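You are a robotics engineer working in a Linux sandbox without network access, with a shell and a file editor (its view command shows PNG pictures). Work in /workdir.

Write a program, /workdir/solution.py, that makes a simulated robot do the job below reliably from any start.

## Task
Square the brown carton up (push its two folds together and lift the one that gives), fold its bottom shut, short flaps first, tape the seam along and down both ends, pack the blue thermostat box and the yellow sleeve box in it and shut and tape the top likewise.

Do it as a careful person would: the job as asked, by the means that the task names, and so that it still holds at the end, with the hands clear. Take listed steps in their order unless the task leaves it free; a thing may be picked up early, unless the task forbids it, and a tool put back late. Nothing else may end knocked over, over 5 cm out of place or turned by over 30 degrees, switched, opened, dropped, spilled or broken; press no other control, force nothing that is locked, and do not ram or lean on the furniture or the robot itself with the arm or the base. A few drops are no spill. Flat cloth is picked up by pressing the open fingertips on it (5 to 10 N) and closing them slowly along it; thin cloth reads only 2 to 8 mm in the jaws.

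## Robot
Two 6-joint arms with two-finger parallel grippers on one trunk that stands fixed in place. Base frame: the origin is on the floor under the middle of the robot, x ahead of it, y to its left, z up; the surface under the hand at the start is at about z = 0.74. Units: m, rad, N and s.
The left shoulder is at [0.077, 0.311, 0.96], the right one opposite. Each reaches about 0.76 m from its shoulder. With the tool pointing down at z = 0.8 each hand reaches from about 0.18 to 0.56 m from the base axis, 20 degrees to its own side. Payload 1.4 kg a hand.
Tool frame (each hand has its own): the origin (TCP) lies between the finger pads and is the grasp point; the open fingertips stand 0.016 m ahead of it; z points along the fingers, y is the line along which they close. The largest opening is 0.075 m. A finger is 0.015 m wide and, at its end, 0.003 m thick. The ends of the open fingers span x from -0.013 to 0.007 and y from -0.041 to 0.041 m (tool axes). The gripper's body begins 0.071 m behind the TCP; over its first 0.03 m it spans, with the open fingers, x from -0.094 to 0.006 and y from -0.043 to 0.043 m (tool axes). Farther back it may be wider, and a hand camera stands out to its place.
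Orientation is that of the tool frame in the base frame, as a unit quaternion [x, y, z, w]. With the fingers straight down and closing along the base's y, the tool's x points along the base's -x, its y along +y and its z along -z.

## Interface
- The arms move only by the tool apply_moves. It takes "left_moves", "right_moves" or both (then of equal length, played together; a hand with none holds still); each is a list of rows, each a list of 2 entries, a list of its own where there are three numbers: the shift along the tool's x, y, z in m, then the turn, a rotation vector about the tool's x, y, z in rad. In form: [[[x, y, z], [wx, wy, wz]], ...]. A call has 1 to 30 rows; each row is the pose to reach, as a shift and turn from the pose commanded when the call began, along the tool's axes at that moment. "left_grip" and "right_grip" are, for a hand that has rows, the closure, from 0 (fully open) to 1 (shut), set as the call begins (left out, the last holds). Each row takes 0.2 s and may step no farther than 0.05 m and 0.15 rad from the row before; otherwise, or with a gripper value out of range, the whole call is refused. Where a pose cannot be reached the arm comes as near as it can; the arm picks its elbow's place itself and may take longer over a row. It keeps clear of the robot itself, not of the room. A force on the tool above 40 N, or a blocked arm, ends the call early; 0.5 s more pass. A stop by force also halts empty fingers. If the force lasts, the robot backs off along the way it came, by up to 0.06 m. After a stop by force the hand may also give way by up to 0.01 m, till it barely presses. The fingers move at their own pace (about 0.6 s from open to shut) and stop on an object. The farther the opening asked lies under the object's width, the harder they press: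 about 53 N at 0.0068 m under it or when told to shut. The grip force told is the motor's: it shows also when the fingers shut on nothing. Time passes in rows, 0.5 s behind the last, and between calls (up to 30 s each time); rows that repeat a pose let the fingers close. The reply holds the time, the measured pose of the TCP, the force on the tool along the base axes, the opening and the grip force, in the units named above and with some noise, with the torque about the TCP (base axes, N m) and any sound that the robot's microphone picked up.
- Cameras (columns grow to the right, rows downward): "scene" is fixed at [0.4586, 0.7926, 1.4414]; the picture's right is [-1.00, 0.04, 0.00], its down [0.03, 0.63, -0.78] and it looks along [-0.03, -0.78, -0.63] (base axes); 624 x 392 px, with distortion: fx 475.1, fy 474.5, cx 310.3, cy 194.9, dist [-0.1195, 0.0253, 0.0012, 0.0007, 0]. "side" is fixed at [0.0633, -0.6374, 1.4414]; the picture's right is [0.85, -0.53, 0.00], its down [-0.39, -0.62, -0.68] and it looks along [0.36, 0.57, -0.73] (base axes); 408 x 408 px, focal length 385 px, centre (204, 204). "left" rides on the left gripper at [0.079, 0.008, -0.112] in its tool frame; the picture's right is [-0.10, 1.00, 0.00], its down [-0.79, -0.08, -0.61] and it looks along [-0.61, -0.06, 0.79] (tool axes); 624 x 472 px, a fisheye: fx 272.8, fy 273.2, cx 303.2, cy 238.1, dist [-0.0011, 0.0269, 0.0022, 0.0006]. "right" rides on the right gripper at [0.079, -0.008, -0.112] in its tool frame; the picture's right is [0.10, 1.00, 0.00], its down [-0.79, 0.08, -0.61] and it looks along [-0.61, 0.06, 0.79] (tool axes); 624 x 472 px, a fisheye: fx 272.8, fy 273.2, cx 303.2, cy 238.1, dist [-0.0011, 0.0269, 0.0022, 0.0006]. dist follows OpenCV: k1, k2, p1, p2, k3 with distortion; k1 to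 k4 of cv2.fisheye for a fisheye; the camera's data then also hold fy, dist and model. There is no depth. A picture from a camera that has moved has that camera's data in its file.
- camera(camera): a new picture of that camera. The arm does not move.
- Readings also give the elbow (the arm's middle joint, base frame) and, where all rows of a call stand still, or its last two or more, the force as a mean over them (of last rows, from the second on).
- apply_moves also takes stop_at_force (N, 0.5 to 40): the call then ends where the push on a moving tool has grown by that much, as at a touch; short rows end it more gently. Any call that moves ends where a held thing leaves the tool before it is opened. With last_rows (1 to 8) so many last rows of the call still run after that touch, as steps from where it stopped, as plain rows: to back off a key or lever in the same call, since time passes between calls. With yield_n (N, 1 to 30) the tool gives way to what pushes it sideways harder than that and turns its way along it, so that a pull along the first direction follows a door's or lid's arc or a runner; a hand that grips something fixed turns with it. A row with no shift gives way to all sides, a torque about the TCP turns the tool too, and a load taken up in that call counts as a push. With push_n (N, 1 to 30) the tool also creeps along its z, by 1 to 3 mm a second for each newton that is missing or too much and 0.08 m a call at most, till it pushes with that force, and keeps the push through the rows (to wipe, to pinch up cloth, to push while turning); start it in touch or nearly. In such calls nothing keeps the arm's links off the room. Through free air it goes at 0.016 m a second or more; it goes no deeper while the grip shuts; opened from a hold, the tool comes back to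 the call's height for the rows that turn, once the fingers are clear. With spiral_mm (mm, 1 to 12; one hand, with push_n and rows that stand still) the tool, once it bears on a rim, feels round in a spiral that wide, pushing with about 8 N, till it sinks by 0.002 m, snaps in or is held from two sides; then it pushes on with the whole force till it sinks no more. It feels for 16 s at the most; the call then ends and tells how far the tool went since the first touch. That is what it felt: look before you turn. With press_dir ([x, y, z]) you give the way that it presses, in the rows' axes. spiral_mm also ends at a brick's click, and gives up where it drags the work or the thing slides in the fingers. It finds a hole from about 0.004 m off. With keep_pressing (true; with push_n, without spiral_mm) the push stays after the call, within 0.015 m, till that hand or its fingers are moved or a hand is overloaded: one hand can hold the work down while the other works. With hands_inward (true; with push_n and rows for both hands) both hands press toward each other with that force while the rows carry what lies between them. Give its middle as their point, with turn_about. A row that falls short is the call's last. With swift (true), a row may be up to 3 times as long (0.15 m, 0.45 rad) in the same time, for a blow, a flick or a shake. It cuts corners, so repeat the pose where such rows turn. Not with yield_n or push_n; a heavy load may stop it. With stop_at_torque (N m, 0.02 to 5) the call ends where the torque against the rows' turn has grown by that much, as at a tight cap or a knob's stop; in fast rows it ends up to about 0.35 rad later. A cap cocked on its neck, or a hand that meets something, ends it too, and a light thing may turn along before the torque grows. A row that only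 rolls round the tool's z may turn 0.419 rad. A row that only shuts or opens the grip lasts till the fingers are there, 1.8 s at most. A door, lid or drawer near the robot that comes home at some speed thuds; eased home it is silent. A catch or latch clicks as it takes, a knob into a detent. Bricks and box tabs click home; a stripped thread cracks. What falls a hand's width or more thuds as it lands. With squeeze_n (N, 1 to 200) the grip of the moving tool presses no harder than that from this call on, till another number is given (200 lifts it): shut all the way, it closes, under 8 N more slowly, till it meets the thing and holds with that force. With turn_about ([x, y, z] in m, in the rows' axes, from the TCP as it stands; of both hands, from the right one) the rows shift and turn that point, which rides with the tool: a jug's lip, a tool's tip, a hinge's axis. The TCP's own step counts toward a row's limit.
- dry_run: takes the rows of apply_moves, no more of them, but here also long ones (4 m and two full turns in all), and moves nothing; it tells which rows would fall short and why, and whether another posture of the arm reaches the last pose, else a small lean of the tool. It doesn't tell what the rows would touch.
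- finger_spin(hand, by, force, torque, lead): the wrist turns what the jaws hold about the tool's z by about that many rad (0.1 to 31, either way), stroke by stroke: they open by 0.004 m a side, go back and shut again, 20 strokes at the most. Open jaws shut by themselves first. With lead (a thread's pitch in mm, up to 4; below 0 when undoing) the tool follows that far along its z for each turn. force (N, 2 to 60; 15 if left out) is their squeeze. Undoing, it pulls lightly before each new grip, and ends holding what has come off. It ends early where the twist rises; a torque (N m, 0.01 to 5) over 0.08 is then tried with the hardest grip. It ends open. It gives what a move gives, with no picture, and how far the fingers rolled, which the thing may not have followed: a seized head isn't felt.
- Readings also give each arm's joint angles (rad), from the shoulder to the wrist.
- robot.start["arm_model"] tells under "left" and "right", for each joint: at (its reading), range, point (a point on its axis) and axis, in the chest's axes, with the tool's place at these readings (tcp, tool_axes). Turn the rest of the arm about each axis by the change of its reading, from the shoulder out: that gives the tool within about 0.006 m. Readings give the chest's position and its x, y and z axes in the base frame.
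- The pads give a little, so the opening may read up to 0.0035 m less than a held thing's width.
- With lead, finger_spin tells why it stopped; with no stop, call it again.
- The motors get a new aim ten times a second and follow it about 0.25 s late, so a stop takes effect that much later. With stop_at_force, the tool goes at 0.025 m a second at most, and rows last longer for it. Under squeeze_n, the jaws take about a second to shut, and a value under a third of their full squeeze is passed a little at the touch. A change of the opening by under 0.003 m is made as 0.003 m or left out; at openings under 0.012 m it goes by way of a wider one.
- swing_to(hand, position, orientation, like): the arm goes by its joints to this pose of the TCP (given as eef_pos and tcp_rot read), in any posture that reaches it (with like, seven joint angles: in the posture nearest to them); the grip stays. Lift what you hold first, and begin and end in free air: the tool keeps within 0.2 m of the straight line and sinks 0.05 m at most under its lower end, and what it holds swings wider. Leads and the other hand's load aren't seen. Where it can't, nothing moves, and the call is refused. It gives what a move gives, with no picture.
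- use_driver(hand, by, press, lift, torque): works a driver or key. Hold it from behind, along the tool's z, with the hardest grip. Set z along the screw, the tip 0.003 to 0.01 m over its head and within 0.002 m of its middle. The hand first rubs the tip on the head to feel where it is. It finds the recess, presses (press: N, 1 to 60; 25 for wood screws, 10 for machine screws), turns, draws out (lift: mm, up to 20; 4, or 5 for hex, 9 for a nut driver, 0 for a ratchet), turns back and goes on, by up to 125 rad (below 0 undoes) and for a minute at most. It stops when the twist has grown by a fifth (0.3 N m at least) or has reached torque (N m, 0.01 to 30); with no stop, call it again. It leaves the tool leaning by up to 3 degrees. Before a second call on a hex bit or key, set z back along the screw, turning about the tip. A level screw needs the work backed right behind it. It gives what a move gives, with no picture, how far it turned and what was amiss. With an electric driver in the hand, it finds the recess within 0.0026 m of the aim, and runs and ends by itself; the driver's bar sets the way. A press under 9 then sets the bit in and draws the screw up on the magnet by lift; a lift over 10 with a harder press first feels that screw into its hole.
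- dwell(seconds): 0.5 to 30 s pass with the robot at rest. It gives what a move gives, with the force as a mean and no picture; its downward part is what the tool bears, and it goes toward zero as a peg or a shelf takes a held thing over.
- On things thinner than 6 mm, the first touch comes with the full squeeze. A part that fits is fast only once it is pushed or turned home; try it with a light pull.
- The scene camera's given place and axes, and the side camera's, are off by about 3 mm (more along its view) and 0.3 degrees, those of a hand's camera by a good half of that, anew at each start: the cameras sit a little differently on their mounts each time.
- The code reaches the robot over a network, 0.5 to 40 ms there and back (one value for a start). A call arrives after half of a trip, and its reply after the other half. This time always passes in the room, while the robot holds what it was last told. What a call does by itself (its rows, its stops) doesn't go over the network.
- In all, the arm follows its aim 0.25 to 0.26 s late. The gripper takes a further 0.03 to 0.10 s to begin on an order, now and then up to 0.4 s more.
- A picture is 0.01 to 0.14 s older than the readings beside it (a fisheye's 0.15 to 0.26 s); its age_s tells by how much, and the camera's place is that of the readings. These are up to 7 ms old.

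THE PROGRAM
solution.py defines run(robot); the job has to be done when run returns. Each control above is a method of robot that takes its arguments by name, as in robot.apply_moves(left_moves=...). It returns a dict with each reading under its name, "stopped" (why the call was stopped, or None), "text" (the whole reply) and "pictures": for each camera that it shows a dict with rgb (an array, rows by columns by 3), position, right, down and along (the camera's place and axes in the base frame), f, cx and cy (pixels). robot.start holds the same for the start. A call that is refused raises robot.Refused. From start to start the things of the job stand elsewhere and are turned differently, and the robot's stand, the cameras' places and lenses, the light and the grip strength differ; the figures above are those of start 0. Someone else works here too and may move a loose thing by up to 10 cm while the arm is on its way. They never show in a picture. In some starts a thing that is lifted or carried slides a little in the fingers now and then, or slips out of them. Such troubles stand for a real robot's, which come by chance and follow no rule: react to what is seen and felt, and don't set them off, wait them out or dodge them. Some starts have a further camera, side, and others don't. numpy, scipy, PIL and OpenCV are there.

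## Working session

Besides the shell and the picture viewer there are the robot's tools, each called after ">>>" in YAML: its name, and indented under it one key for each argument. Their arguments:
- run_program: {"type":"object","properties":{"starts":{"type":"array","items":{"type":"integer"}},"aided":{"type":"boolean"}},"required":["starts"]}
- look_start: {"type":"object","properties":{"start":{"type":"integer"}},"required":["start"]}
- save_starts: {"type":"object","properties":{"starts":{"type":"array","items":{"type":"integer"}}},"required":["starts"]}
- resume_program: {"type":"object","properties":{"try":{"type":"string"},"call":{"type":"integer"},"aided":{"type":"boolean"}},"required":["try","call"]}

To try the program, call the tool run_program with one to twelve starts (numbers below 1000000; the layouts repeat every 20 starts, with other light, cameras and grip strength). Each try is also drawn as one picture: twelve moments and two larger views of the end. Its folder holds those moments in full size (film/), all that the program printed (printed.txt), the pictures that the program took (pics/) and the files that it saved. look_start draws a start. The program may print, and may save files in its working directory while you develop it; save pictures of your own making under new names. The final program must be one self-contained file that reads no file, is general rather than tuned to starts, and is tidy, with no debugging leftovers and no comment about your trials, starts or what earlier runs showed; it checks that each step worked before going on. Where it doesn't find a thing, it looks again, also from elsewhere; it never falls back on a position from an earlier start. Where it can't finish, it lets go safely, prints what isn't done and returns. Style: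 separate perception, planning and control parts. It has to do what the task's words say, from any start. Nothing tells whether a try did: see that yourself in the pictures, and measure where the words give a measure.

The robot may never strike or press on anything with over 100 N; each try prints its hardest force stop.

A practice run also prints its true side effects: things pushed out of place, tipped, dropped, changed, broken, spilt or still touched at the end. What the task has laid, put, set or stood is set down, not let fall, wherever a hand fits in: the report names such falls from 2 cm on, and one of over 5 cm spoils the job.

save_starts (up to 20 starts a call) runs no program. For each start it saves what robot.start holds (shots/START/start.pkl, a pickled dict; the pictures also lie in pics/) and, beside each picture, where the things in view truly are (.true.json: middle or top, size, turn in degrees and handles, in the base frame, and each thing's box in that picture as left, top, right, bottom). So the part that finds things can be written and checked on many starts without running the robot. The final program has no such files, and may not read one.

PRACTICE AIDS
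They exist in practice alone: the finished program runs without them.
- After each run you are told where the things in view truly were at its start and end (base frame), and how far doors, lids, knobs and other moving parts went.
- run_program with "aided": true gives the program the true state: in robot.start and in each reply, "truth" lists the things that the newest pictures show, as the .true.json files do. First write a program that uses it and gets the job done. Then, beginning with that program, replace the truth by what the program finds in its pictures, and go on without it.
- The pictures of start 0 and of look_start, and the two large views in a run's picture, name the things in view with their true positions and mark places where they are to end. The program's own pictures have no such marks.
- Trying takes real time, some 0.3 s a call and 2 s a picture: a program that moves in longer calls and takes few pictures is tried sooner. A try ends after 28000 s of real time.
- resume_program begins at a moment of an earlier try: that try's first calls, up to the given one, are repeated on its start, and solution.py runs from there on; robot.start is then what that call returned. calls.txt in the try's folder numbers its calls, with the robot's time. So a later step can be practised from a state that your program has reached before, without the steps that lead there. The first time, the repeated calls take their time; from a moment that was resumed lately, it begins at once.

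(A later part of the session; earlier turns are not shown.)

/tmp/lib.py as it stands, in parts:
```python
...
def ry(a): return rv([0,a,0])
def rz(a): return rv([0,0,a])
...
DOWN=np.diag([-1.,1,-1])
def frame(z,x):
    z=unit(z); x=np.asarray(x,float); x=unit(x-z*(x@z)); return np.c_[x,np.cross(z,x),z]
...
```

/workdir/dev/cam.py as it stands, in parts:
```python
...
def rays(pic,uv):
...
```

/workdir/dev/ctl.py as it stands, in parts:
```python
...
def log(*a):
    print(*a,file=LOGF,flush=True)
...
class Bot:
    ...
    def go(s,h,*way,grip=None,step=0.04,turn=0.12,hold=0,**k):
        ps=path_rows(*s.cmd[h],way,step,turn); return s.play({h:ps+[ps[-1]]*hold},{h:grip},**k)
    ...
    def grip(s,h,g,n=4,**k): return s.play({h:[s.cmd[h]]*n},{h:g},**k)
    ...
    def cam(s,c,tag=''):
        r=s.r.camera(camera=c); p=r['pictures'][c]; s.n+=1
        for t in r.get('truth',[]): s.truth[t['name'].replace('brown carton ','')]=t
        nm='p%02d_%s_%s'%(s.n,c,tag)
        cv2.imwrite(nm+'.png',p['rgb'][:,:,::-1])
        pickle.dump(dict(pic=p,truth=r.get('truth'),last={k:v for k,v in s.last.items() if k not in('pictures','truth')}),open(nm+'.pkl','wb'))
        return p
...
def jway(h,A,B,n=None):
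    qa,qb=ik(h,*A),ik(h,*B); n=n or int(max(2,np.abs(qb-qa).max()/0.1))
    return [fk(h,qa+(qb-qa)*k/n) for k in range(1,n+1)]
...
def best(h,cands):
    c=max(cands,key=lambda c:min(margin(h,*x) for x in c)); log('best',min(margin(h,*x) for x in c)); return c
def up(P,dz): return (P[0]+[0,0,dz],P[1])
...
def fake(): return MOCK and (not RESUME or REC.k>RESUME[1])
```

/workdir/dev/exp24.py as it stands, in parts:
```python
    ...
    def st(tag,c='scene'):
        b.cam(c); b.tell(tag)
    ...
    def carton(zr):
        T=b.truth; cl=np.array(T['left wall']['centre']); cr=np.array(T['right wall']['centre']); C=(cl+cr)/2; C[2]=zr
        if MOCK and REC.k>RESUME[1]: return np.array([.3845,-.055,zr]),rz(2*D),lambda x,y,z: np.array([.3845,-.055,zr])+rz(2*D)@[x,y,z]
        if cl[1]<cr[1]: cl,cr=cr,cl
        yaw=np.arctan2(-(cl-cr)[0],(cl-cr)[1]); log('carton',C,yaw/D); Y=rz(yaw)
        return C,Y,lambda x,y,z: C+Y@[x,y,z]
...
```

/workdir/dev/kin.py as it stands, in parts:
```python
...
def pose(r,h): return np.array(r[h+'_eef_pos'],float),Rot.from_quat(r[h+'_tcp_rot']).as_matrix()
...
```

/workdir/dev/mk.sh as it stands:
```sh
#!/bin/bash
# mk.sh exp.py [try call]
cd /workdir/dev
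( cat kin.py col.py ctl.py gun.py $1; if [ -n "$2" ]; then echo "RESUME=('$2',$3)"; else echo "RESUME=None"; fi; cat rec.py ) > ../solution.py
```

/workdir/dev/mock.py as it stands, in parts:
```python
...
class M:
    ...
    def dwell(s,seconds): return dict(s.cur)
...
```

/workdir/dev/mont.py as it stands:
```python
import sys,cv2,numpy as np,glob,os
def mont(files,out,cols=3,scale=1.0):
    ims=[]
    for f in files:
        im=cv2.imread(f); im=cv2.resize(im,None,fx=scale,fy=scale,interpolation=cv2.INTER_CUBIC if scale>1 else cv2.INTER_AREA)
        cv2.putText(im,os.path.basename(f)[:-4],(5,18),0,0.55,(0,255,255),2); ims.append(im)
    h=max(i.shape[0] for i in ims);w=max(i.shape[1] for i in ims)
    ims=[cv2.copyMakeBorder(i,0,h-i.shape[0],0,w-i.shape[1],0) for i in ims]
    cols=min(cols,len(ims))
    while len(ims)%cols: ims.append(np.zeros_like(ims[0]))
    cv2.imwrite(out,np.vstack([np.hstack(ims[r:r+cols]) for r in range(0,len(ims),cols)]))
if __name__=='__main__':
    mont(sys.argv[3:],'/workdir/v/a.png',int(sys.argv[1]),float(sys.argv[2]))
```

View /workdir/runs/041_start19/film.png

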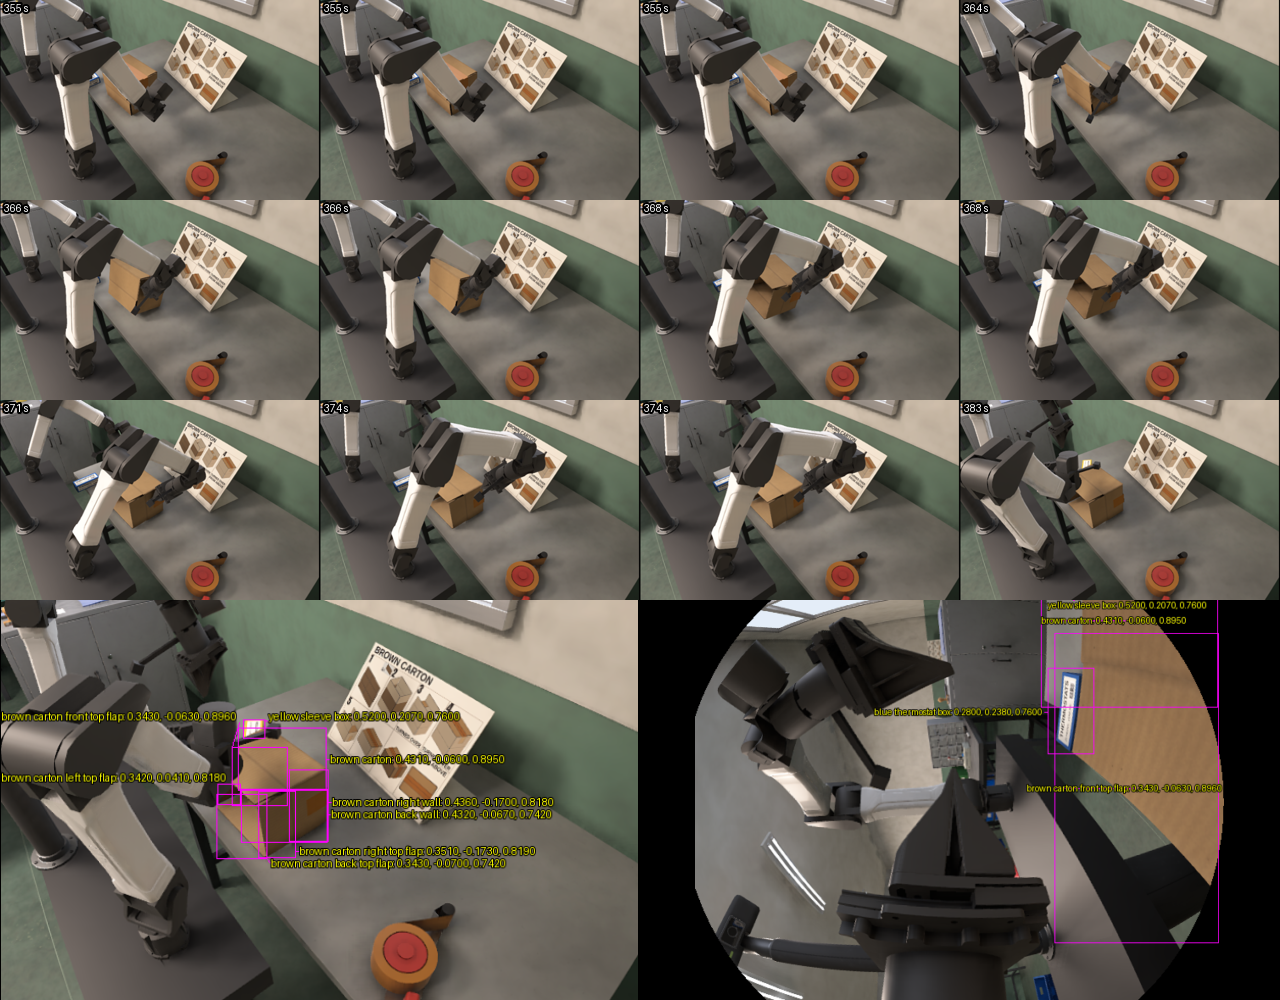

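```bash
cd /workdir/dev; ./lg.sh | tail -40; ls ../runs/041_start19/*.png | tail -12; cat show.sh lg.sh crop.sh
```

```text
/workdir/runs/041_start19
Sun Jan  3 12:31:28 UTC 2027
======== live from call 211
# [211] off carton [0.341, -0.002, 0.866] -85.0 90 | bbf=91 btf=-1 bw=93 fbf=91 ftf=1 lbf=102 ltf=-1 lw=87 rbf=102 rtf=1 rw=87
 l [212] t=357.5 p [0.3872 0.1608 0.9386] err [ 2.2 -1.3  2.9] [0.5 0.5 0.2] F [-0.9, -0.4, -2.3] w 0.0
 r [212] t=357.5 p [ 0.3773 -0.1578  0.9306] err [-0.2  0.4 -6.6] [-0.4  0.1  0.1] F [0.1, -0.2, -4.1] w 0.0
 l [213] t=361.7 p [0.3534 0.1498 0.8691] err [ 1.1 -1.4  2.8] [ 0.5  0.4 -0.1] F [0.2, 0.9, 1.8] w 0.0
 r [213] t=361.7 p [ 0.3832 -0.1589  0.8654] err [ 4.  -2.7 -0.9] [-0.8  0.3 -0. ] F [-0.7, 0.3, 2.7] w 0.0
 l [214] t=364.4 p [0.3556 0.1136 0.8691] err [  2.7  13.3 -10.7] [4.8 0.7 3. ] F [-6.1, 12.4, 2.3] w 0.0
 r [214] t=364.4 p [ 0.378  -0.1179  0.8633] err [ 11.1 -12.4 -12.6] [-4.4 -1.6 -2.7] F [4.1, -13.8, 3.1] w 0.0
# [215] squeeze carton [0.344, -0.006, 0.866] -84.0 90 | bbf=91 btf=1 bw=93 fbf=91 ftf=-1 lbf=102 ltf=-1 lw=87 rbf=102 rtf=1 rw=87
 l [216] t=366.4 p [0.3843 0.0831 0.8999] err [  0.7  12.  -11.8] [5.3 0.9 2.6] F [-7.4, 11.3, 1.3] w 0.0
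 r [216] t=366.4 p [ 0.3962 -0.1509  0.8897] err [  8.3 -17.4 -18.9] [-6.9 -1.4 -2.7] F [-4.0, -9.2, 0.4] w 0.0
# [217] half carton [0.369, -0.037, 0.903] -85.0 105 | bbf=91 btf=1 bw=93 fbf=91 ftf=-1 lbf=102 ltf=-1 lw=87 rbf=102 rtf=1 rw=87
 l [218] t=368.3 p [0.4199 0.0561 0.9315] err [  5.7  14.7 -11.5] [ 5.8 -0.5  2. ] F [-5.8, 10.8, -0.9] w 0.0
 r [218] t=368.3 p [ 0.4155 -0.1791  0.9197] err [  2.4 -17.9 -21.8] [-7.7 -0.9 -0.3] F [-5.4, -7.1, -2.2] w 0.0
# [219] up carton [0.444, -0.064, 0.94] -86.0 161 | bbf=91 btf=1 bw=93 fbf=91 ftf=-1 lbf=102 ltf=-1 lw=87 rbf=102 rtf=1 rw=87
 l [220] t=370.6 p [0.4189 0.0573 0.8724] err [  1.3  15.8 -13.5] [ 6.4 -0.3  1.5] F [-6.1, 10.6, 0.7] w 0.0
 r [220] t=370.6 p [ 0.4174 -0.1785  0.8665] err [  0.5 -17.4 -18.3] [-6.7 -1.1  0.7] F [-7.2, -7.9, 1.2] w 0.0
# [221] down carton [0.432, -0.06, 0.896] -88.0 180 | bbf=91 btf=1 bw=93 fbf=91 ftf=-1 lbf=102 ltf=-1 lw=87 rbf=102 rtf=1 rw=87
 l [222] t=373.5 p [0.4201 0.1257 0.9743] err [ 2.1 -3.6  0.2] [0.3 0.7 0.5] F [6.4, 0.1, 0.1] w 0.0
 r [222] t=373.5 p [ 0.4192 -0.2466  0.9682] err [ 1.2  2.7 -5.9] [-0.8  0.2  0.1] F [-0.2, 1.3, -1.7] w 0.0
# [223] off carton [0.431, -0.06, 0.895] -88.0 180 | bbf=91 btf=1 bw=93 fbf=91 ftf=-1 lbf=101 ltf=-1 lw=87 rbf=101 rtf=1 rw=87
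{'left wall': [0.427, 0.044, 0.818], 'back wall': [0.432, -0.067, 0.742], 'right wall': [0.436, -0.17, 0.818]}
view 0.2
 l [225] t=380.2 p [0.3615 0.1268 1.0003] err [ 1.5 -3.2  0.3] [ 0.5  0.5 -0.1] F [0.9, -0.6, -2.5] w 0.0
 r [225] t=380.2 p [ 0.3893 -0.05    0.9765] err [ 1.2 -0.5 -5.3] [-0.6  0.7 -0.4] F [1.9, 0.6, 1.6] w 0.0
 l [226] t=383.1 p [0.3616 0.1268 1.0003] err [ 1.6 -3.2  0.3] [ 0.5  0.5 -0.1] F [0.0, 0.1, -2.0] w 0.0
 r [226] t=383.1 p [ 0.2838 -0.0079  1.03  ] err [ 3.6  1.  -8.1] [-0.8  0.9 -0.2] F [2.3, 0.5, 0.6] w 0.0
../runs/041_start19/p88_right_.png
../runs/041_start19/p89_left_.png
../runs/041_start19/p90_scene_.png
../runs/041_start19/p91_left_.png
../runs/041_start19/p92_right_.png
../runs/041_start19/p93_scene_.png
../runs/041_start19/p94_scene_.png
../runs/041_start19/p95_scene_.png
../runs/041_start19/p96_scene_.png
../runs/041_start19/p97_scene_.png
../runs/041_start19/p98_scene_.png
../runs/041_start19/p99_scene_.png
#!/bin/bash
# show.sh cols scale pattern...   (last run)
R=$(ls -d /workdir/runs/* | tail -1); c=$1; s=$2; shift; shift
F=""; for p in "$@"; do F="$F $(ls $R/$p*.png)"; done
python3 /workdir/dev/mont.py $c $s $F
#!/bin/bash
R=$(ls -d /workdir/runs/* | tail -1); echo $R; date; if grep -q "======== live" $R/log.txt; then sed -n '/======== live/,$p' $R/log.txt; else cat $R/log.txt; fi | grep -E "${1:-.}" | cut -c1-200; tail -5 $R/printed.txt | cut -c1-300
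#!/bin/bash
# crop.sh cols scale x0 y0 x1 y1 prefixes
R=$(ls -d /workdir/runs/* | tail -1)
python3 - "$R" "$@" <<'PY'
import sys,glob,cv2,numpy as np
R=sys.argv[1]; c=int(sys.argv[2]); s=float(sys.argv[3]); x0,y0,x1,y1=map(int,sys.argv[4:8])
ims=[]
for p in sys.argv[8:]:
    for f in sorted(glob.glob(f'{R}/{p}*.png')):
        im=cv2.resize(cv2.imread(f)[y0:y1,x0:x1],None,fx=s,fy=s,interpolation=cv2.INTER_CUBIC); cv2.putText(im,f.split('/')[-1][:-4],(4,16),0,.5,(0,255,255),1); ims.append(im)
while len(ims)%c: ims.append(ims[0]*0)
cv2.imwrite('/workdir/v/a.png',np.vstack([np.hstack(ims[i:i+c]) for i in range(0,len(ims),c)]))
PY
```

```bash
cd /workdir/dev; ls ../runs/041_start19/p1??_*.png; ./crop.sh 1 3 100 0 400 260 p1??_right
```

```text
../runs/041_start19/p100_scene_.png
../runs/041_start19/p101_side_.png
../runs/041_start19/p102_right_.png
```

View /workdir/v/a.png

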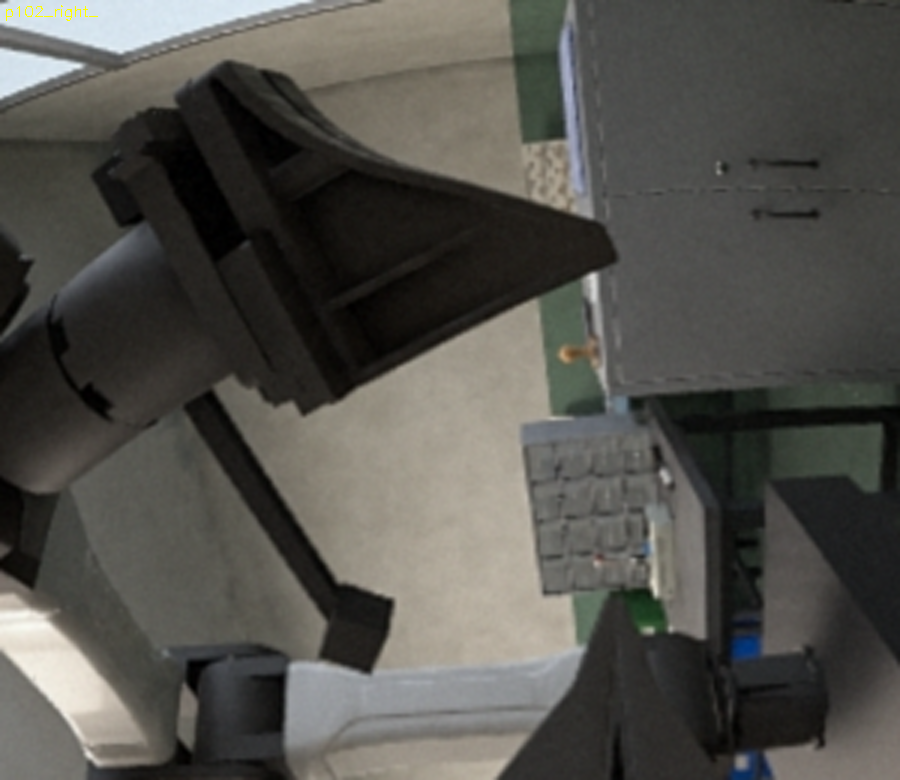

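```bash
cd /workdir/dev; cat kin.py col.py gun.py cam.py rec.py mock.py
```

```text
import numpy as np
from scipy.spatial.transform import Rotation as Rot
np.set_printoptions(precision=4,suppress=True,linewidth=160)
D=np.pi/180
def rv(v): return Rot.from_rotvec(v).as_matrix()
def rx(a): return rv([a,0,0])
def ry(a): return rv([0,a,0])
def rz(a): return rv([0,0,a])
def logR(R): return Rot.from_matrix(R).as_rotvec()
def unit(v):
    v=np.asarray(v,float); return v/np.linalg.norm(v)
DOWN=np.diag([-1.,1,-1])
def frame(z,x):
    z=unit(z); x=np.asarray(x,float); x=unit(x-z*(x@z)); return np.c_[x,np.cross(z,x),z]
LO=np.array([-2.58309,-1.53589,0.03491,-1.53589,0.03491,-2.05949]); HI=np.array([3.01942,2.05949,3.05433,1.53589,3.10669,2.05949])
SG={'left':-1.,'right':1.}
def base(h): return np.array([0.06,-0.3*SG[h],0.96])
def chain(h,q):
    """q: six joints. Returns points (shoulder, elbow, wrist pitch, wrist centre, tcp), R, axes"""
    s=SG[h]; R=rz(s*q[0]); p1=base(h)+R@[0.02,0,0]; ax=[np.array([0,0,s]),R[:,1],R[:,1],R[:,1]]
    R=R@ry(q[1]); p2=p1+R@[0,0,0.264]
    R=R@ry(q[2]-np.pi/2); p3=p2+R@[0.245,0,0.06]
    R=R@ry(q[3]-np.pi/2); p4=p3+R@[0,0,-0.074]; ax.append(-s*R[:,0])
    R=R@rx(-s*(q[4]-np.pi/2)); ax.append(-s*R[:,2]); R=R@rz(-s*q[5])
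    p5=p4+R@[-0.044,0,-0.1663]
    return np.array([p1,p2,p3,p4,p5]),R@DOWN,np.array(ax)
def fk(h,q):
    P,R,_=chain(h,q); return P[-1],R
def ik(h,p,R):
    """elbow up; returns q or None (no limit check)"""
    s=SG[h]; W=np.asarray(p)-R@[0.044,0,0.1663]-base(h)
    a=np.arctan2(W[1],W[0]); M=rz(-a)@R@DOWN
    # M = ry(phi) rx(b) rz(c)
    phi,b,c=Rot.from_matrix(M).as_euler('YXZ')
    w=np.array([np.hypot(W[0],W[1])-0.02+0.074*np.sin(phi),W[2]+0.074*np.cos(phi)])
    L1,L2=0.264,np.hypot(0.245,0.06); d=np.linalg.norm(w)
    cs=(d*d-L1*L1-L2*L2)/(2*L1*L2)
    if abs(cs)>1: return None
    e=np.arccos(cs); q2=np.arctan2(w[0],w[1])-np.arctan2(L2*np.sin(e),L1+L2*np.cos(e))
    q3=e+np.arctan2(0.06,0.245)
    return np.array([s*a,q2,q3,phi-q2-q3+np.pi,np.pi/2-s*b,-s*c])
def margin(h,p,R):
    q=ik(h,p,R)
    if q is None: return -1.
    return min((q-LO).min(),(HI-q).min(),q[2]-0.24-0.25)
def q6(r,h):
    a=r[h+'_joint angles']; return np.array(a[:2]+a[3:]) if isinstance(a,list) else np.r_[a[:2],a[3:]]
def pose(r,h): return np.array(r[h+'_eef_pos'],float),Rot.from_quat(r[h+'_tcp_rot']).as_matrix()
KJ=np.array([120,120,120,13,13,10.])
def jac(h,q):
    P,R,ax=chain(h,q); o=np.array([base(h),P[0],P[1],P[2],P[3],P[3]])
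    return np.r_[np.cross(ax,P[-1]-o).T,ax.T]
def loaded(h,P,*loads):
    """pose to command so that the tool rests at P while it exerts the forces (F, at point)"""
    q=ik(h,*P)
    if q is None: return P
    w=sum(np.r_[F,np.cross(np.asarray(at)-P[0],F)] for F,at in loads)
    return fk(h,q+jac(h,q).T@w/KJ)
def _hand():
    S=[]
    for z in (0.008,-0.01,-0.03,-0.05):
        f=(0.016-z)/0.087; r=0.006+0.012*f
        for x in np.linspace(0.006-r*0.7,-0.013-0.081*f+r,1+int(4*f+0.5)): S.append((x,1,z,r))
    F=np.array(S)
    B=[(x,y,z,0.02) for x in (-0.074,-0.044,-0.014) for y in (-0.03,0,0.03) for z in (-0.091,)]
    B+=[(-0.044,0,z,0.033) for z in (-0.125,-0.15,-0.175)]+[(0.079,0,-0.112,0.015),(0.055,0,-0.125,0.008),(0.03,0,-0.135,0.008),(0.005,0,-0.145,0.008)]
    return F,np.array(B)
FING,BODY=_hand()
def spheres(h,p,R,w=0.0):
    out=[]
    for s in (1,-1):
        F=FING.copy(); F[:,1]=s*np.minimum(w/2+F[:,3]*0.5,0.045-F[:,3]*0.5); out.append(F)
    T=np.vstack(out+[BODY]); T[:,:3]=p+T[:,:3]@R.T
    q=ik(h,p,R)
    if q is None: return T
    P,_,ax=chain(h,q); A=[]; side=ax[1]; u=unit(P[2]-P[1]); f=rv(side*np.arctan2(.06,.245))@u; n=np.cross(f,side)
    K=P[1]+f*.06+n*.06; fw=np.cross(side,unit(P[2]-P[3]))
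    for a,b,m,r in ((P[3],P[3]+fw*.05,2,.03),(P[3],P[2],3,0.037),(P[2],K,6,0.034),(K+side*.018,P[1]+side*.018,3,.04),(K-side*.018,P[1]-side*.018,3,.04),(P[1],P[0],7,0.042)):
        A+=[(*(a+(b-a)*t),r) for t in np.linspace(0,1,m)]
    return np.vstack([T,A])
def gap(A,B): return (np.linalg.norm(A[:,None,:3]-B[None,:,:3],axis=-1)-A[:,None,3]-B[None,:,3]).min()
def panel_gap(S,o,u,v):
    d=S[:,:3]-o; a=np.clip(d@u/(u@u),0,1); b=np.clip(d@v/(v@v),0,1)
    return np.linalg.norm(d-a[:,None]*u-b[:,None]*v,axis=1)-S[:,3]
def shelf_gap(S):
    S=S[:-7]; return (np.hypot(np.maximum(S[:,0]-0.14,0),np.maximum(np.maximum(S[:,2]-0.92,0.89-S[:,2]),0))-S[:,3]).min()
def gun_R(az,lean):
    """gun axes (x nose, y back of travel, z roller axis) for travel azimuth, lean>0: handle ahead"""
    tr=np.array([np.cos(az*D),np.sin(az*D),0]); dn=np.array([0,0,-1.])
    x=dn*np.cos(lean*D)-tr*np.sin(lean*D); y=-tr*np.cos(lean*D)-dn*np.sin(lean*D)
    return np.c_[x,y,np.cross(x,y)]
def grip_in_gun(gx,t,flip):
    z=np.array([np.sin(t*D),0,-np.cos(t*D)])
    return np.array([gx-0.1415,0.033,0.0]),frame(z,[1,0,0] if flip else [-1,0,0])
def gun_hand(roller,G,grip): return np.asarray(roller)+G@grip[0],G@grip[1]
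def gun_spheres(roller,G):
    S=[(x,-.017,0,.018) for x in np.arange(-.14,-.02,.02)]+[(.035+.028*np.cos(a),.009+.028*np.sin(a),z,.026) for a in np.arange(0,6.2,.78) for z in (-.008,.008)]+[(x,y,z,.014) for x,y in ((.1415,-.05),(.12,-.035),(.10,-.035)) for z in (-.02,0,.02)]
    S=np.array(S); S[:,:3]=roller+(S[:,:3]-[.1415,-.05,0])@G.T; return S
import cv2
def cam_axes(pic): return np.array([pic['right'],pic['down'],pic['along']],float)
def project(pic,P):
    c=(np.asarray(P,float)-pic['position'])@cam_axes(pic).T
    k=pic.get('dist'); model=pic.get('model')
    if model=='fisheye':
        r=np.hypot(c[...,0],c[...,1])+1e-12; t=np.arctan2(r,c[...,2]); t2=t*t
        s=t*(1+t2*(k[0]+t2*(k[1]+t2*(k[2]+t2*k[3]))))/r; x,y=c[...,0]*s,c[...,1]*s
    else:
        z=np.maximum(c[...,2],1e-3); x,y=c[...,0]/z,c[...,1]/z
        if k is not None:
            r2=np.minimum(x*x+y*y,1.2); g=1+r2*(k[0]+r2*(k[1]+r2*k[4]))
            x,y=x*g+2*k[2]*x*y+k[3]*(r2+2*x*x),y*g+k[2]*(r2+2*y*y)+2*k[3]*x*y
    return np.stack([pic['cx']+pic['f']*x,pic['cy']+pic.get('fy',pic['f'])*y],-1)
def rays(pic,uv):
    uv=np.asarray(uv,float); x=(uv[...,0]-pic['cx'])/pic['f']; y=(uv[...,1]-pic['cy'])/pic.get('fy',pic['f']); k=pic.get('dist')
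    if pic.get('model')=='fisheye':
        d=np.hypot(x,y)+1e-12; t=d.copy()
        for _ in range(8): t2=t*t; t=d/(1+t2*(k[0]+t2*(k[1]+t2*(k[2]+t2*k[3]))))
        c=np.stack([x/d*np.sin(t),y/d*np.sin(t),np.cos(t)],-1)
    else:
        a,b=x,y
        if k is not None:
            for _ in range(10):
                r2=a*a+b*b; g=1+r2*(k[0]+r2*(k[1]+r2*k[4]))
                a,b=(x-2*k[2]*a*b-k[3]*(r2+2*a*a))/g,(y-k[2]*(r2+2*b*b)-2*k[3]*a*b)/g
        c=np.stack([a,b,np.ones_like(a)],-1); c/=np.linalg.norm(c,axis=-1,keepdims=True)
    return c@cam_axes(pic)
def on_plane(pic,uv,z):
    d=rays(pic,uv); return pic['position']+d*((z-pic['position'][2])/d[...,2])[...,None]
def topview(pic,z,x0,x1,y0,y1,res):
    X,Y=np.meshgrid(np.arange(x1,x0,-res),np.arange(y1,y0,-res),indexing='ij')
    uv=project(pic,np.stack([X,Y,np.full_like(X,z)],-1)).astype(np.float32)
    return cv2.remap(pic['rgb'],uv[...,0],uv[...,1],cv2.INTER_LINEAR)

import pickle as _pk, os as _os, zlib as _z
class _Rec:
    """practice only: records replies, replays them up to the resumed call"""
    def __init__(s,robot):
        s._r=robot; s.Refused=robot.Refused; s.k=0; _os.makedirs('rec',exist_ok=True)
        if RESUME:
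            s.start=s._load(0)[2]
        else:
            s.start=robot.start; s._save(0,('start',{},robot.start))
    def _save(s,k,x): open('rec/%04d.pkl'%k,'wb').write(_pk.dumps(x))
    def _load(s,k):
        f='/workdir/runs/%s/rec/%04d.pkl'%(RESUME[0],k)
        try: _os.link(f,'rec/%04d.pkl'%k)
        except OSError: open('rec/%04d.pkl'%k,'wb').write(open(f,'rb').read())
        return _pk.load(open(f,'rb'))
    def __getattr__(s,name):
        def call(**a):
            s.k+=1
            if RESUME and s.k<=RESUME[1]:
                n,a0,r=s._load(s.k)
                if n!=name: raise SystemExit('replay mismatch at %d: %s %s'%(s.k,n,name))
                for key in a:
                    if key.endswith('_moves') and (key not in a0 or np.abs(np.array(a[key][-1])-np.array(a0[key][-1])).max()>2e-3):
                        print('replay differs at',s.k,key)
                if s.k==RESUME[1]: log('======== live from call',s.k)
                if isinstance(r,str): raise s.Refused(r)
                return r
            try: r=getattr(s._r,name)(**a)
            except s.Refused as e:
                s._save(s.k,(name,a,str(e))); raise
            s._save(s.k,(name,a,r)); return r
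        return call
_run=run
def run(robot):
    global REC
    REC=_Rec(robot)
    try: _run(REC)
    except SystemExit as e: print('exit:',e)
import sys,pickle,numpy as np,os
os.system('rm -rf /tmp/mock'); os.makedirs('/tmp/mock',exist_ok=True); os.chdir('/tmp/mock')
ns={}; exec(compile(open('/workdir/solution.py').read(),'solution.py','exec'),ns); ns['MOCK']=True
from scipy.spatial.transform import Rotation as Rot
class M:
    class Refused(Exception): pass
    def __init__(s,a):
        if a.isdigit(): s.start=pickle.load(open(f'/workdir/shots/{a}/start.pkl','rb'))
        else:
            s.start=pickle.load(open('/workdir/shots/0/start.pkl','rb')); d=pickle.load(open(a,'rb')); s.start.update(d['last']); s.start['truth']=d['truth'] or []
        if a.isdigit():
            import json,glob
            s.start['truth']=[t for f in glob.glob(f'/workdir/shots/{a}/pics/*.true.json') for t in json.load(open(f))['things']]
        s.cur=dict(s.start); s.cur['text']=''
    def set(s,h,p,R):
        s.cur[h+'_eef_pos']=list(p); s.cur[h+'_tcp_rot']=Rot.from_matrix(R).as_quat().tolist()
        q=ns['ik'](h,p,R)
        if q is not None: s.cur[h+'_joint angles']=[q[0],q[1],0,*q[2:]]
    def apply_moves(s,**k):
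        for h in('left','right'):
            if h+'_moves' in k:
                p,R=ns['pose'](s.cur,h); d,w=k[h+'_moves'][-1]; s.set(h,p+R@d,R@Rot.from_rotvec(w).as_matrix())
        return dict(s.cur)
    def swing_to(s,hand,position,orientation,like=None):
        s.set(hand,np.array(position),Rot.from_quat(orientation).as_matrix()); return dict(s.cur)
    def camera(s,camera): return dict(s.cur)
    def dwell(s,seconds): return dict(s.cur)
m=M(sys.argv[1])
if ns['RESUME']:
    for k in range(ns['RESUME'][1]+1):
        r=pickle.load(open('/workdir/runs/%s/rec/%04d.pkl'%(ns['RESUME'][0],k),'rb'))[2]
        if isinstance(r,dict): m.cur.update({a:v for a,v in r.items() if a not in('pictures','text','stopped')})
ns['run'](m); ns['LOGF'].close()
print(''.join(l for l in open('log.txt') if not l.startswith(('   TEXT',' r [',' l [',' swing','#'))))
```

```bash
cd /workdir/dev; cat > /tmp/o.py <<'E'
exec(open('kin.py').read()); exec(open('cam.py').read())
import pickle
d=pickle.load(open('../runs/041_start19/p102_right_.pkl','rb')); pic=d['pic']; p,R=pose(d['last'],'left')
print(pic['position'],(pic['position']-p)@R)
pts=dict(tipA=(618,258),tipB=(602,225),e1=(500,192),e2=(420,168),e3=(330,120),h1=(275,75),h2=(228,60),base=(178,95),s=(350,388),s2=(305,412),c1=(330,585),c2=(392,600),c3=(372,668),c4=(322,655),st=(195,400),b1=(125,115),b2=(95,180),m1=(140,225),m2=(230,378),m3=(45,492))
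for k,(u,v) in pts.items():
    r=rays(pic,[100+(u+.5)/3-.5,(v+.5)/3-.5])@R; o=(pic['position']-p)@R
    out=[]
    for y in (0,np.sign(o[1])*0.03):
        t=(y-o[1])/r[1]; out.append((o+r*t)[[0,2]])
    print(k,*out)
E
python3 /tmp/o.py
```

```text
[ 0.3629 -0.1194  1.0293] [-0.0032 -0.2478 -0.0059]
tipA [ 0.0194 -0.0275] [ 0.0167 -0.0249]
tipB [ 0.0085 -0.0287] [ 0.0071 -0.0259]
e1 [-0.0108 -0.053 ] [-0.0099 -0.0473]
e2 [-0.0266 -0.0723] [-0.0238 -0.0642]
e3 [-0.0518 -0.0918] [-0.046  -0.0814]
h1 [-0.0726 -0.1019] [-0.0642 -0.0903]
h2 [-0.0845 -0.1137] [-0.0747 -0.1006]
base [-0.0834 -0.1334] [-0.0737 -0.118 ]
s [ 0.0287 -0.1214] [ 0.0248 -0.1074]
s2 [ 0.03 -0.14] [ 0.026  -0.1238]
c1 [ 0.0925 -0.1634] [ 0.0809 -0.1444]
c2 [ 0.106  -0.1431] [ 0.0927 -0.1265]
c3 [ 0.131  -0.1654] [ 0.1148 -0.1461]
c4 [ 0.1192 -0.1828] [ 0.1044 -0.1614]
st [ 0.0094 -0.1768] [ 0.0078 -0.1561]
b1 [-0.0879 -0.1533] [-0.0777 -0.1355]
b2 [-0.0753 -0.1738] [-0.0666 -0.1535]
m1 [-0.0532 -0.1655] [-0.0472 -0.1461]
m2 [ 0.0082 -0.1601] [ 0.0068 -0.1414]
m3 [ 0.0112 -0.2633] [ 0.0094 -0.2321]
```

```bash
cd /workdir/dev
python3 - <<'E'
import json
d=json.load(open('/workdir/shots/3/pics/000_right.true.json'))
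print({k:v for k,v in d.items() if k!='things'})
for t in d['things']: print(t)
print(open('/workdir/shots/3/pics/000_right.json').read())
import pickle
s=pickle.load(open('/workdir/shots/3/start.pkl','rb')); print(s.keys()); print({k:v for k,v in s['pictures']['right'].items() if k!='rgb'})
E
```

```text
{'time_s': 0.0}
{'name': 'brown carton', 'centre': [0.402, -0.27, 0.742], 'size': [0.21, 0.101, 0.004], 'yaw': -87.0, 'tilt': 0, 'foot_top_z': [0.74, 0.743]}
{'name': 'blue thermostat box', 'centre': [0.558, -0.058, 0.76], 'size': [0.135, 0.054, 0.04], 'yaw': -14.0, 'tilt': 0, 'foot_top_z': [0.74, 0.78], 'box': [428, 253, 468, 292]}
{'name': 'brown carton inside', 'top': [0.358, -0.273, 0.818], 'size': [0.198, 0.138], 'yaw': -87.0}
{'name': 'yellow sleeve box', 'centre': [0.393, -0.032, 0.76], 'size': [0.135, 0.054, 0.04], 'yaw': 112.0, 'tilt': 0, 'foot_top_z': [0.74, 0.78], 'box': [437, 182, 523, 250]}
{'name': 'brown carton front bottom flap', 'centre': [0.314, -0.275, 0.742], 'handles': [[0.282, -0.243, 0.742]], 'moves': 'turns', 'axis': [-0.06, 1.0, 0.0], 'pivot': [0.352, -0.273, 0.742], 'now': 0.0, 'shut_open': [90.0, 0.0], 'box': [249, 120, 423, 182]}
{'name': 'brown carton left bottom flap', 'centre': [0.316, -0.245, 0.748], 'handles': [[0.288, -0.271, 0.749]], 'moves': 'turns', 'axis': [0.06, -1.0, 0.03], 'pivot': [0.354, -0.243, 0.748], 'now': 0.0, 'shut_open': [90.0, 0.0], 'box': [302, 122, 423, 187]}
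{'name': 'brown carton back bottom flap', 'centre': [0.322, -0.425, 0.751], 'handles': [[0.295, -0.461, 0.751]], 'moves': 'turns', 'axis': [0.06, -1.0, 0.0], 'pivot': [0.361, -0.423, 0.751], 'now': 0.0, 'shut_open': [90.0, 0.0], 'box': [131, 122, 299, 192]}
{'name': 'brown carton left wall', 'centre': [0.401, -0.24, 0.748], 'moves': 'turns', 'axis': [-1.0, -0.06, 0.0], 'pivot': [0.405, -0.315, 0.749], 'now': 2.0, 'shut_open': [90.0, 0.0], 'box': [301, 178, 413, 241]}
{'name': 'brown carton back wall', 'centre': [0.411, -0.42, 0.751], 'moves': 'turns', 'axis': [-1.0, -0.06, 0.0], 'pivot': [0.417, -0.525, 0.749], 'now': 178.0, 'shut_open': [90.0, 0.0], 'box': [148, 179, 303, 246]}
{'name': 'brown carton right wall', 'centre': [0.413, -0.45, 0.744], 'moves': 'turns', 'axis': [-1.0, -0.06, 0.0], 'pivot': [0.409, -0.375, 0.743], 'now': 2.0, 'shut_open': [90.0, 0.0]}
{'name': 'brown carton left top flap', 'centre': [0.486, -0.235, 0.748], 'handles': [[0.515, -0.233, 0.748]], 'moves': 'turns', 'axis': [-0.06, 1.0, -0.03], 'pivot': [0.447, -0.237, 0.748], 'now': 0.0, 'shut_open': [90.0, 0.0], 'box': [303, 237, 368, 275]}
{'name': 'brown carton front top flap', 'centre': [0.491, -0.265, 0.742], 'handles': [[0.521, -0.263, 0.742]], 'moves': 'turns', 'axis': [0.06, -1.0, 0.0], 'pivot': [0.453, -0.267, 0.742], 'now': 0.0, 'shut_open': [90.0, 0.0], 'box': [299, 242, 304, 273]}
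{'name': 'brown carton back top flap', 'centre': [0.5, -0.415, 0.751], 'handles': [[0.53, -0.413, 0.751]], 'moves': 'turns', 'axis': [-0.06, 1.0, 0.0], 'pivot': [0.462, -0.417, 0.751], 'now': 0.0, 'shut_open': [90.0, 0.0], 'box': [172, 243, 301, 279]}
{"position": [0.1967, -0.3331, 1.0634], "right": [-0.1053, 0.9945, 0.0056], "down": [0.7857, 0.0797, 0.6134], "along": [0.6095, 0.069, -0.7898], "f": 272.8, "cx": 303.2, "cy": 238.1, "fy": 273.2, "dist": [-0.0011, 0.0269, 0.0022, 0.0006], "model": "fisheye", "age_s": 0.223}
dict_keys(['stopped', 'text', 'clock', 'left_eef_pos', 'left_tcp_rot', 'left_wrist_force', 'left_moment', 'left_gripper_width', 'left_grasp_force', 'left_joint angles', 'left_elbow', 'right_eef_pos', 'right_tcp_rot', 'right_wrist_force', 'right_moment', 'right_gripper_width', 'right_grasp_force', 'right_joint angles', 'right_elbow', 'chest position', 'chest axes', 'pictures', 'arm_model'])
{'position': array([ 0.1967, -0.3331,  1.0634]), 'right': array([-0.1053,  0.9945,  0.0056]), 'down': array([0.7857, 0.0797, 0.6134]), 'along': array([ 0.6095,  0.069 , -0.7898]), 'f': 272.8, 'cx': 303.2, 'cy': 238.1, 'fy': 273.2, 'dist': array([-0.0011,  0.0269,  0.0022,  0.0006]), 'model': 'fisheye', 'age_s': 0.223}
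```

```bash
cd /workdir/dev; python3 mont.py 4 0.64 $(for i in $(seq 0 19); do echo ../shots/$i/pics/000_scene.png; done)
```

```text
(no output)
```

View /workdir/v/a.png

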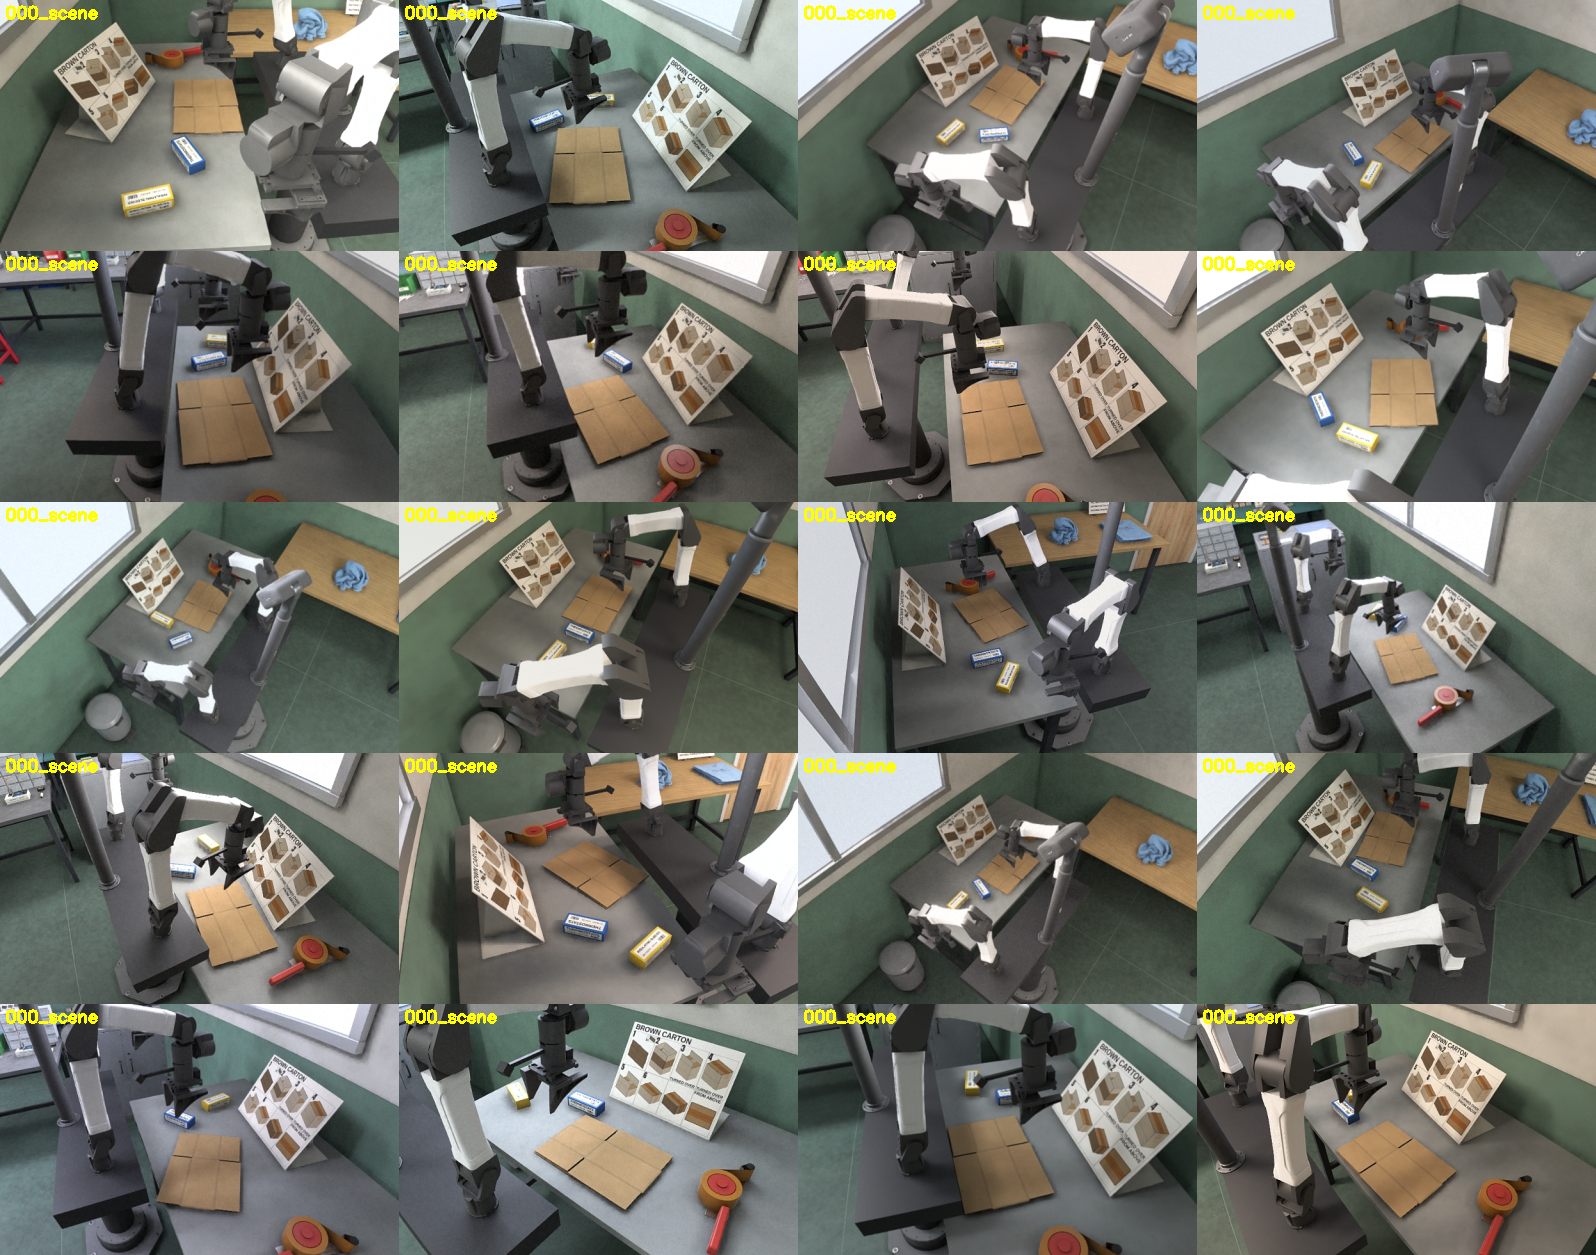

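```bash
cd /workdir/dev; python3 - <<'E'
import cv2,numpy as np
a=cv2.imread('../shots/3/pics/000_right.png'); b=cv2.imread('../runs/041_start19/p102_right_.png')
g=lambda im:(255*(im/255.)**0.6).astype(np.uint8)
cv2.imwrite('/workdir/v/a.png',cv2.resize(np.hstack([g(a)[60:472,110:510],g(b)[60:472,110:510]]),None,fx=1.6,fy=1.6,interpolation=cv2.INTER_CUBIC))
E
```

```text
(no output)
```

View /workdir/v/a.png

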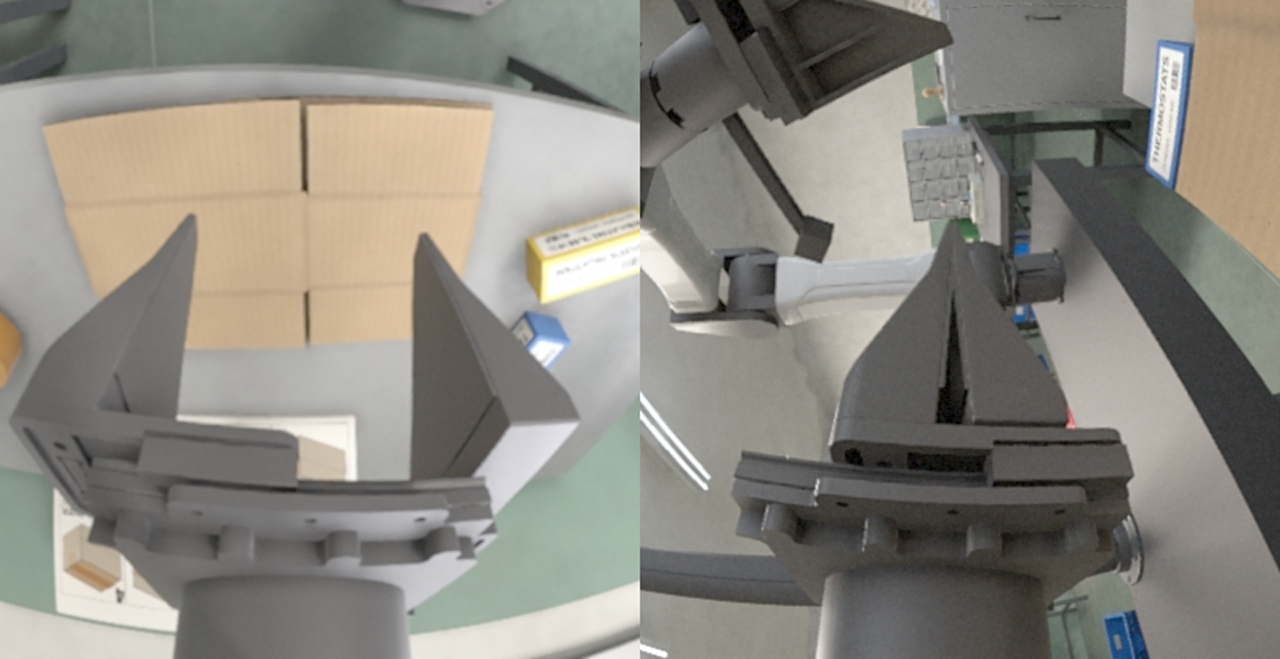

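```bash
cd /workdir/dev; cp exp24.py exp25.py; cat >> exp25.py <<'E'
    # live from 227
    J('left',(np.array([.33,.28,.93]),DOWN),grip=0)
    def tipg(E,phi,bend,Y,yo=-0.04,skew=3):
        Q=Y@ry(phi*D); H=np.array(E)-Q[:,0]*0.101+Q[:,2]*0.152+Y[:,1]*yo
        Qf=Y@ry((phi+bend)*D); d=Qf[:,0]; n=Qf[:,2]; z=d*np.cos(skew*D)+Y[:,1]*np.sin(skew*D)
        return H-d*0.06,frame(z,-np.cross(n,z))
    Y=rz(2*D); E=np.array([.4825,-.065,.74]); Gp=tipg(E,0,32,Y); pre=(Gp[0]+[-0.035,0,-0.018],Gp[1])
    b.go('right',*jway('right',b.cmd['right'],up(pre,0.07)),pre,grip=0,hold=2); b.cam('right')
    b.go('right',up(Gp,-0.018),Gp,step=0.01); b.grip('right',1,5,squeeze_n=200); st('shut')
    b.go('right',*[tipg([xe,y,.74],phi,bend,Y) for xe,y,phi,bend in ((.44,-0.05,20,15),(.36,-.02,45,0),(.30,0,60,0),(.285,.02,75,-3),(.285,.02,90,-5))],step=0.012,turn=0.05); st('U','side')
    b.grip('right',0); b.go('right',(b.cmd['right'][0]+[-0.005,0,0.04],b.cmd['right'][1]),(np.array([.33,-.25,.95]),DOWN)); st('free','scene')
    def upright():
        C,Y,W=carton(.841)
        if fake(): C,Y=np.array([.36,.02,.841]),rz(2*D)
        return C,Y,lambda x,y,z: C+Y@[x,y,z]
    for nm,zb in (('yellow sleeve box',.772),('blue thermostat box',.812)):
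        C,Y,W=upright(); t=b.truth[nm]; c=np.array(t['centre']); cands=[]
        for k in (0,180):
            R=rz((t['yaw']+k)*D)@DOWN; cands.append([(c+[0,0,.02],R),(c+[0,0,.12],R)])
        P,Pa=best('left',cands); J('left',Pa,grip=0); b.cam('left'); b.go('left',P,step=.02,hold=3); b.grip('left',1,7,squeeze_n=12); b.go('left',up(P,.05),step=.01); robot.dwell(seconds=1); b.go('left',Pa,hold=3)
        R=Y@rz(-90*D)@DOWN; Q=(W(0,0.006,zb+.02-.841),R); hi=(W(0,0.006,.125),R)
        b.go('left',*jway('left',b.cmd['left'],(W(0,.2,.125),R)),hi,hold=3); b.cam('left'); st('over','scene'); log(b.truth[nm])
        b.go('left',Q,step=.015,hold=3); b.cam('left'); st('in','scene'); log(b.truth[nm])
        b.grip('left',0.15,4,squeeze_n=200); b.go('left',hi,step=.02,hold=2); b.cam('left'); st('out','scene'); log(b.truth[nm]); b.go('left',(W(0,.2,.125),R))
E
./mk.sh exp25.py 041_start19 227; python3 mock.py 19 | sed -n '/live/,$p'; tail -2 ../runs/041_start19/calls.txt | cut -c1-150
```

```text
======== live from call 227
best 0.18433256479428506
{'name': 'yellow sleeve box', 'centre': [0.52, 0.207, 0.76], 'size': [0.135, 0.054, 0.04], 'yaw': -124.0, 'tilt': 0, 'foot_top_z': [0.74, 0.78]}
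{'name': 'yellow sleeve box', 'centre': [0.52, 0.207, 0.76], 'size': [0.135, 0.054, 0.04], 'yaw': -124.0, 'tilt': 0, 'foot_top_z': [0.74, 0.78]}
{'name': 'yellow sleeve box', 'centre': [0.52, 0.207, 0.76], 'size': [0.135, 0.054, 0.04], 'yaw': -124.0, 'tilt': 0, 'foot_top_z': [0.74, 0.78]}
best 0.6254114500268779
{'name': 'blue thermostat box', 'centre': [0.28, 0.238, 0.76], 'size': [0.135, 0.054, 0.04], 'yaw': 1.0, 'tilt': 0, 'foot_top_z': [0.74, 0.78]}
{'name': 'blue thermostat box', 'centre': [0.28, 0.238, 0.76], 'size': [0.135, 0.054, 0.04], 'yaw': 1.0, 'tilt': 0, 'foot_top_z': [0.74, 0.78]}
{'name': 'blue thermostat box', 'centre': [0.28, 0.238, 0.76], 'size': [0.135, 0.054, 0.04], 'yaw': 1.0, 'tilt': 0, 'foot_top_z': [0.74, 0.78]}

226 383.1 s apply_moves
227 383.1 s camera
```

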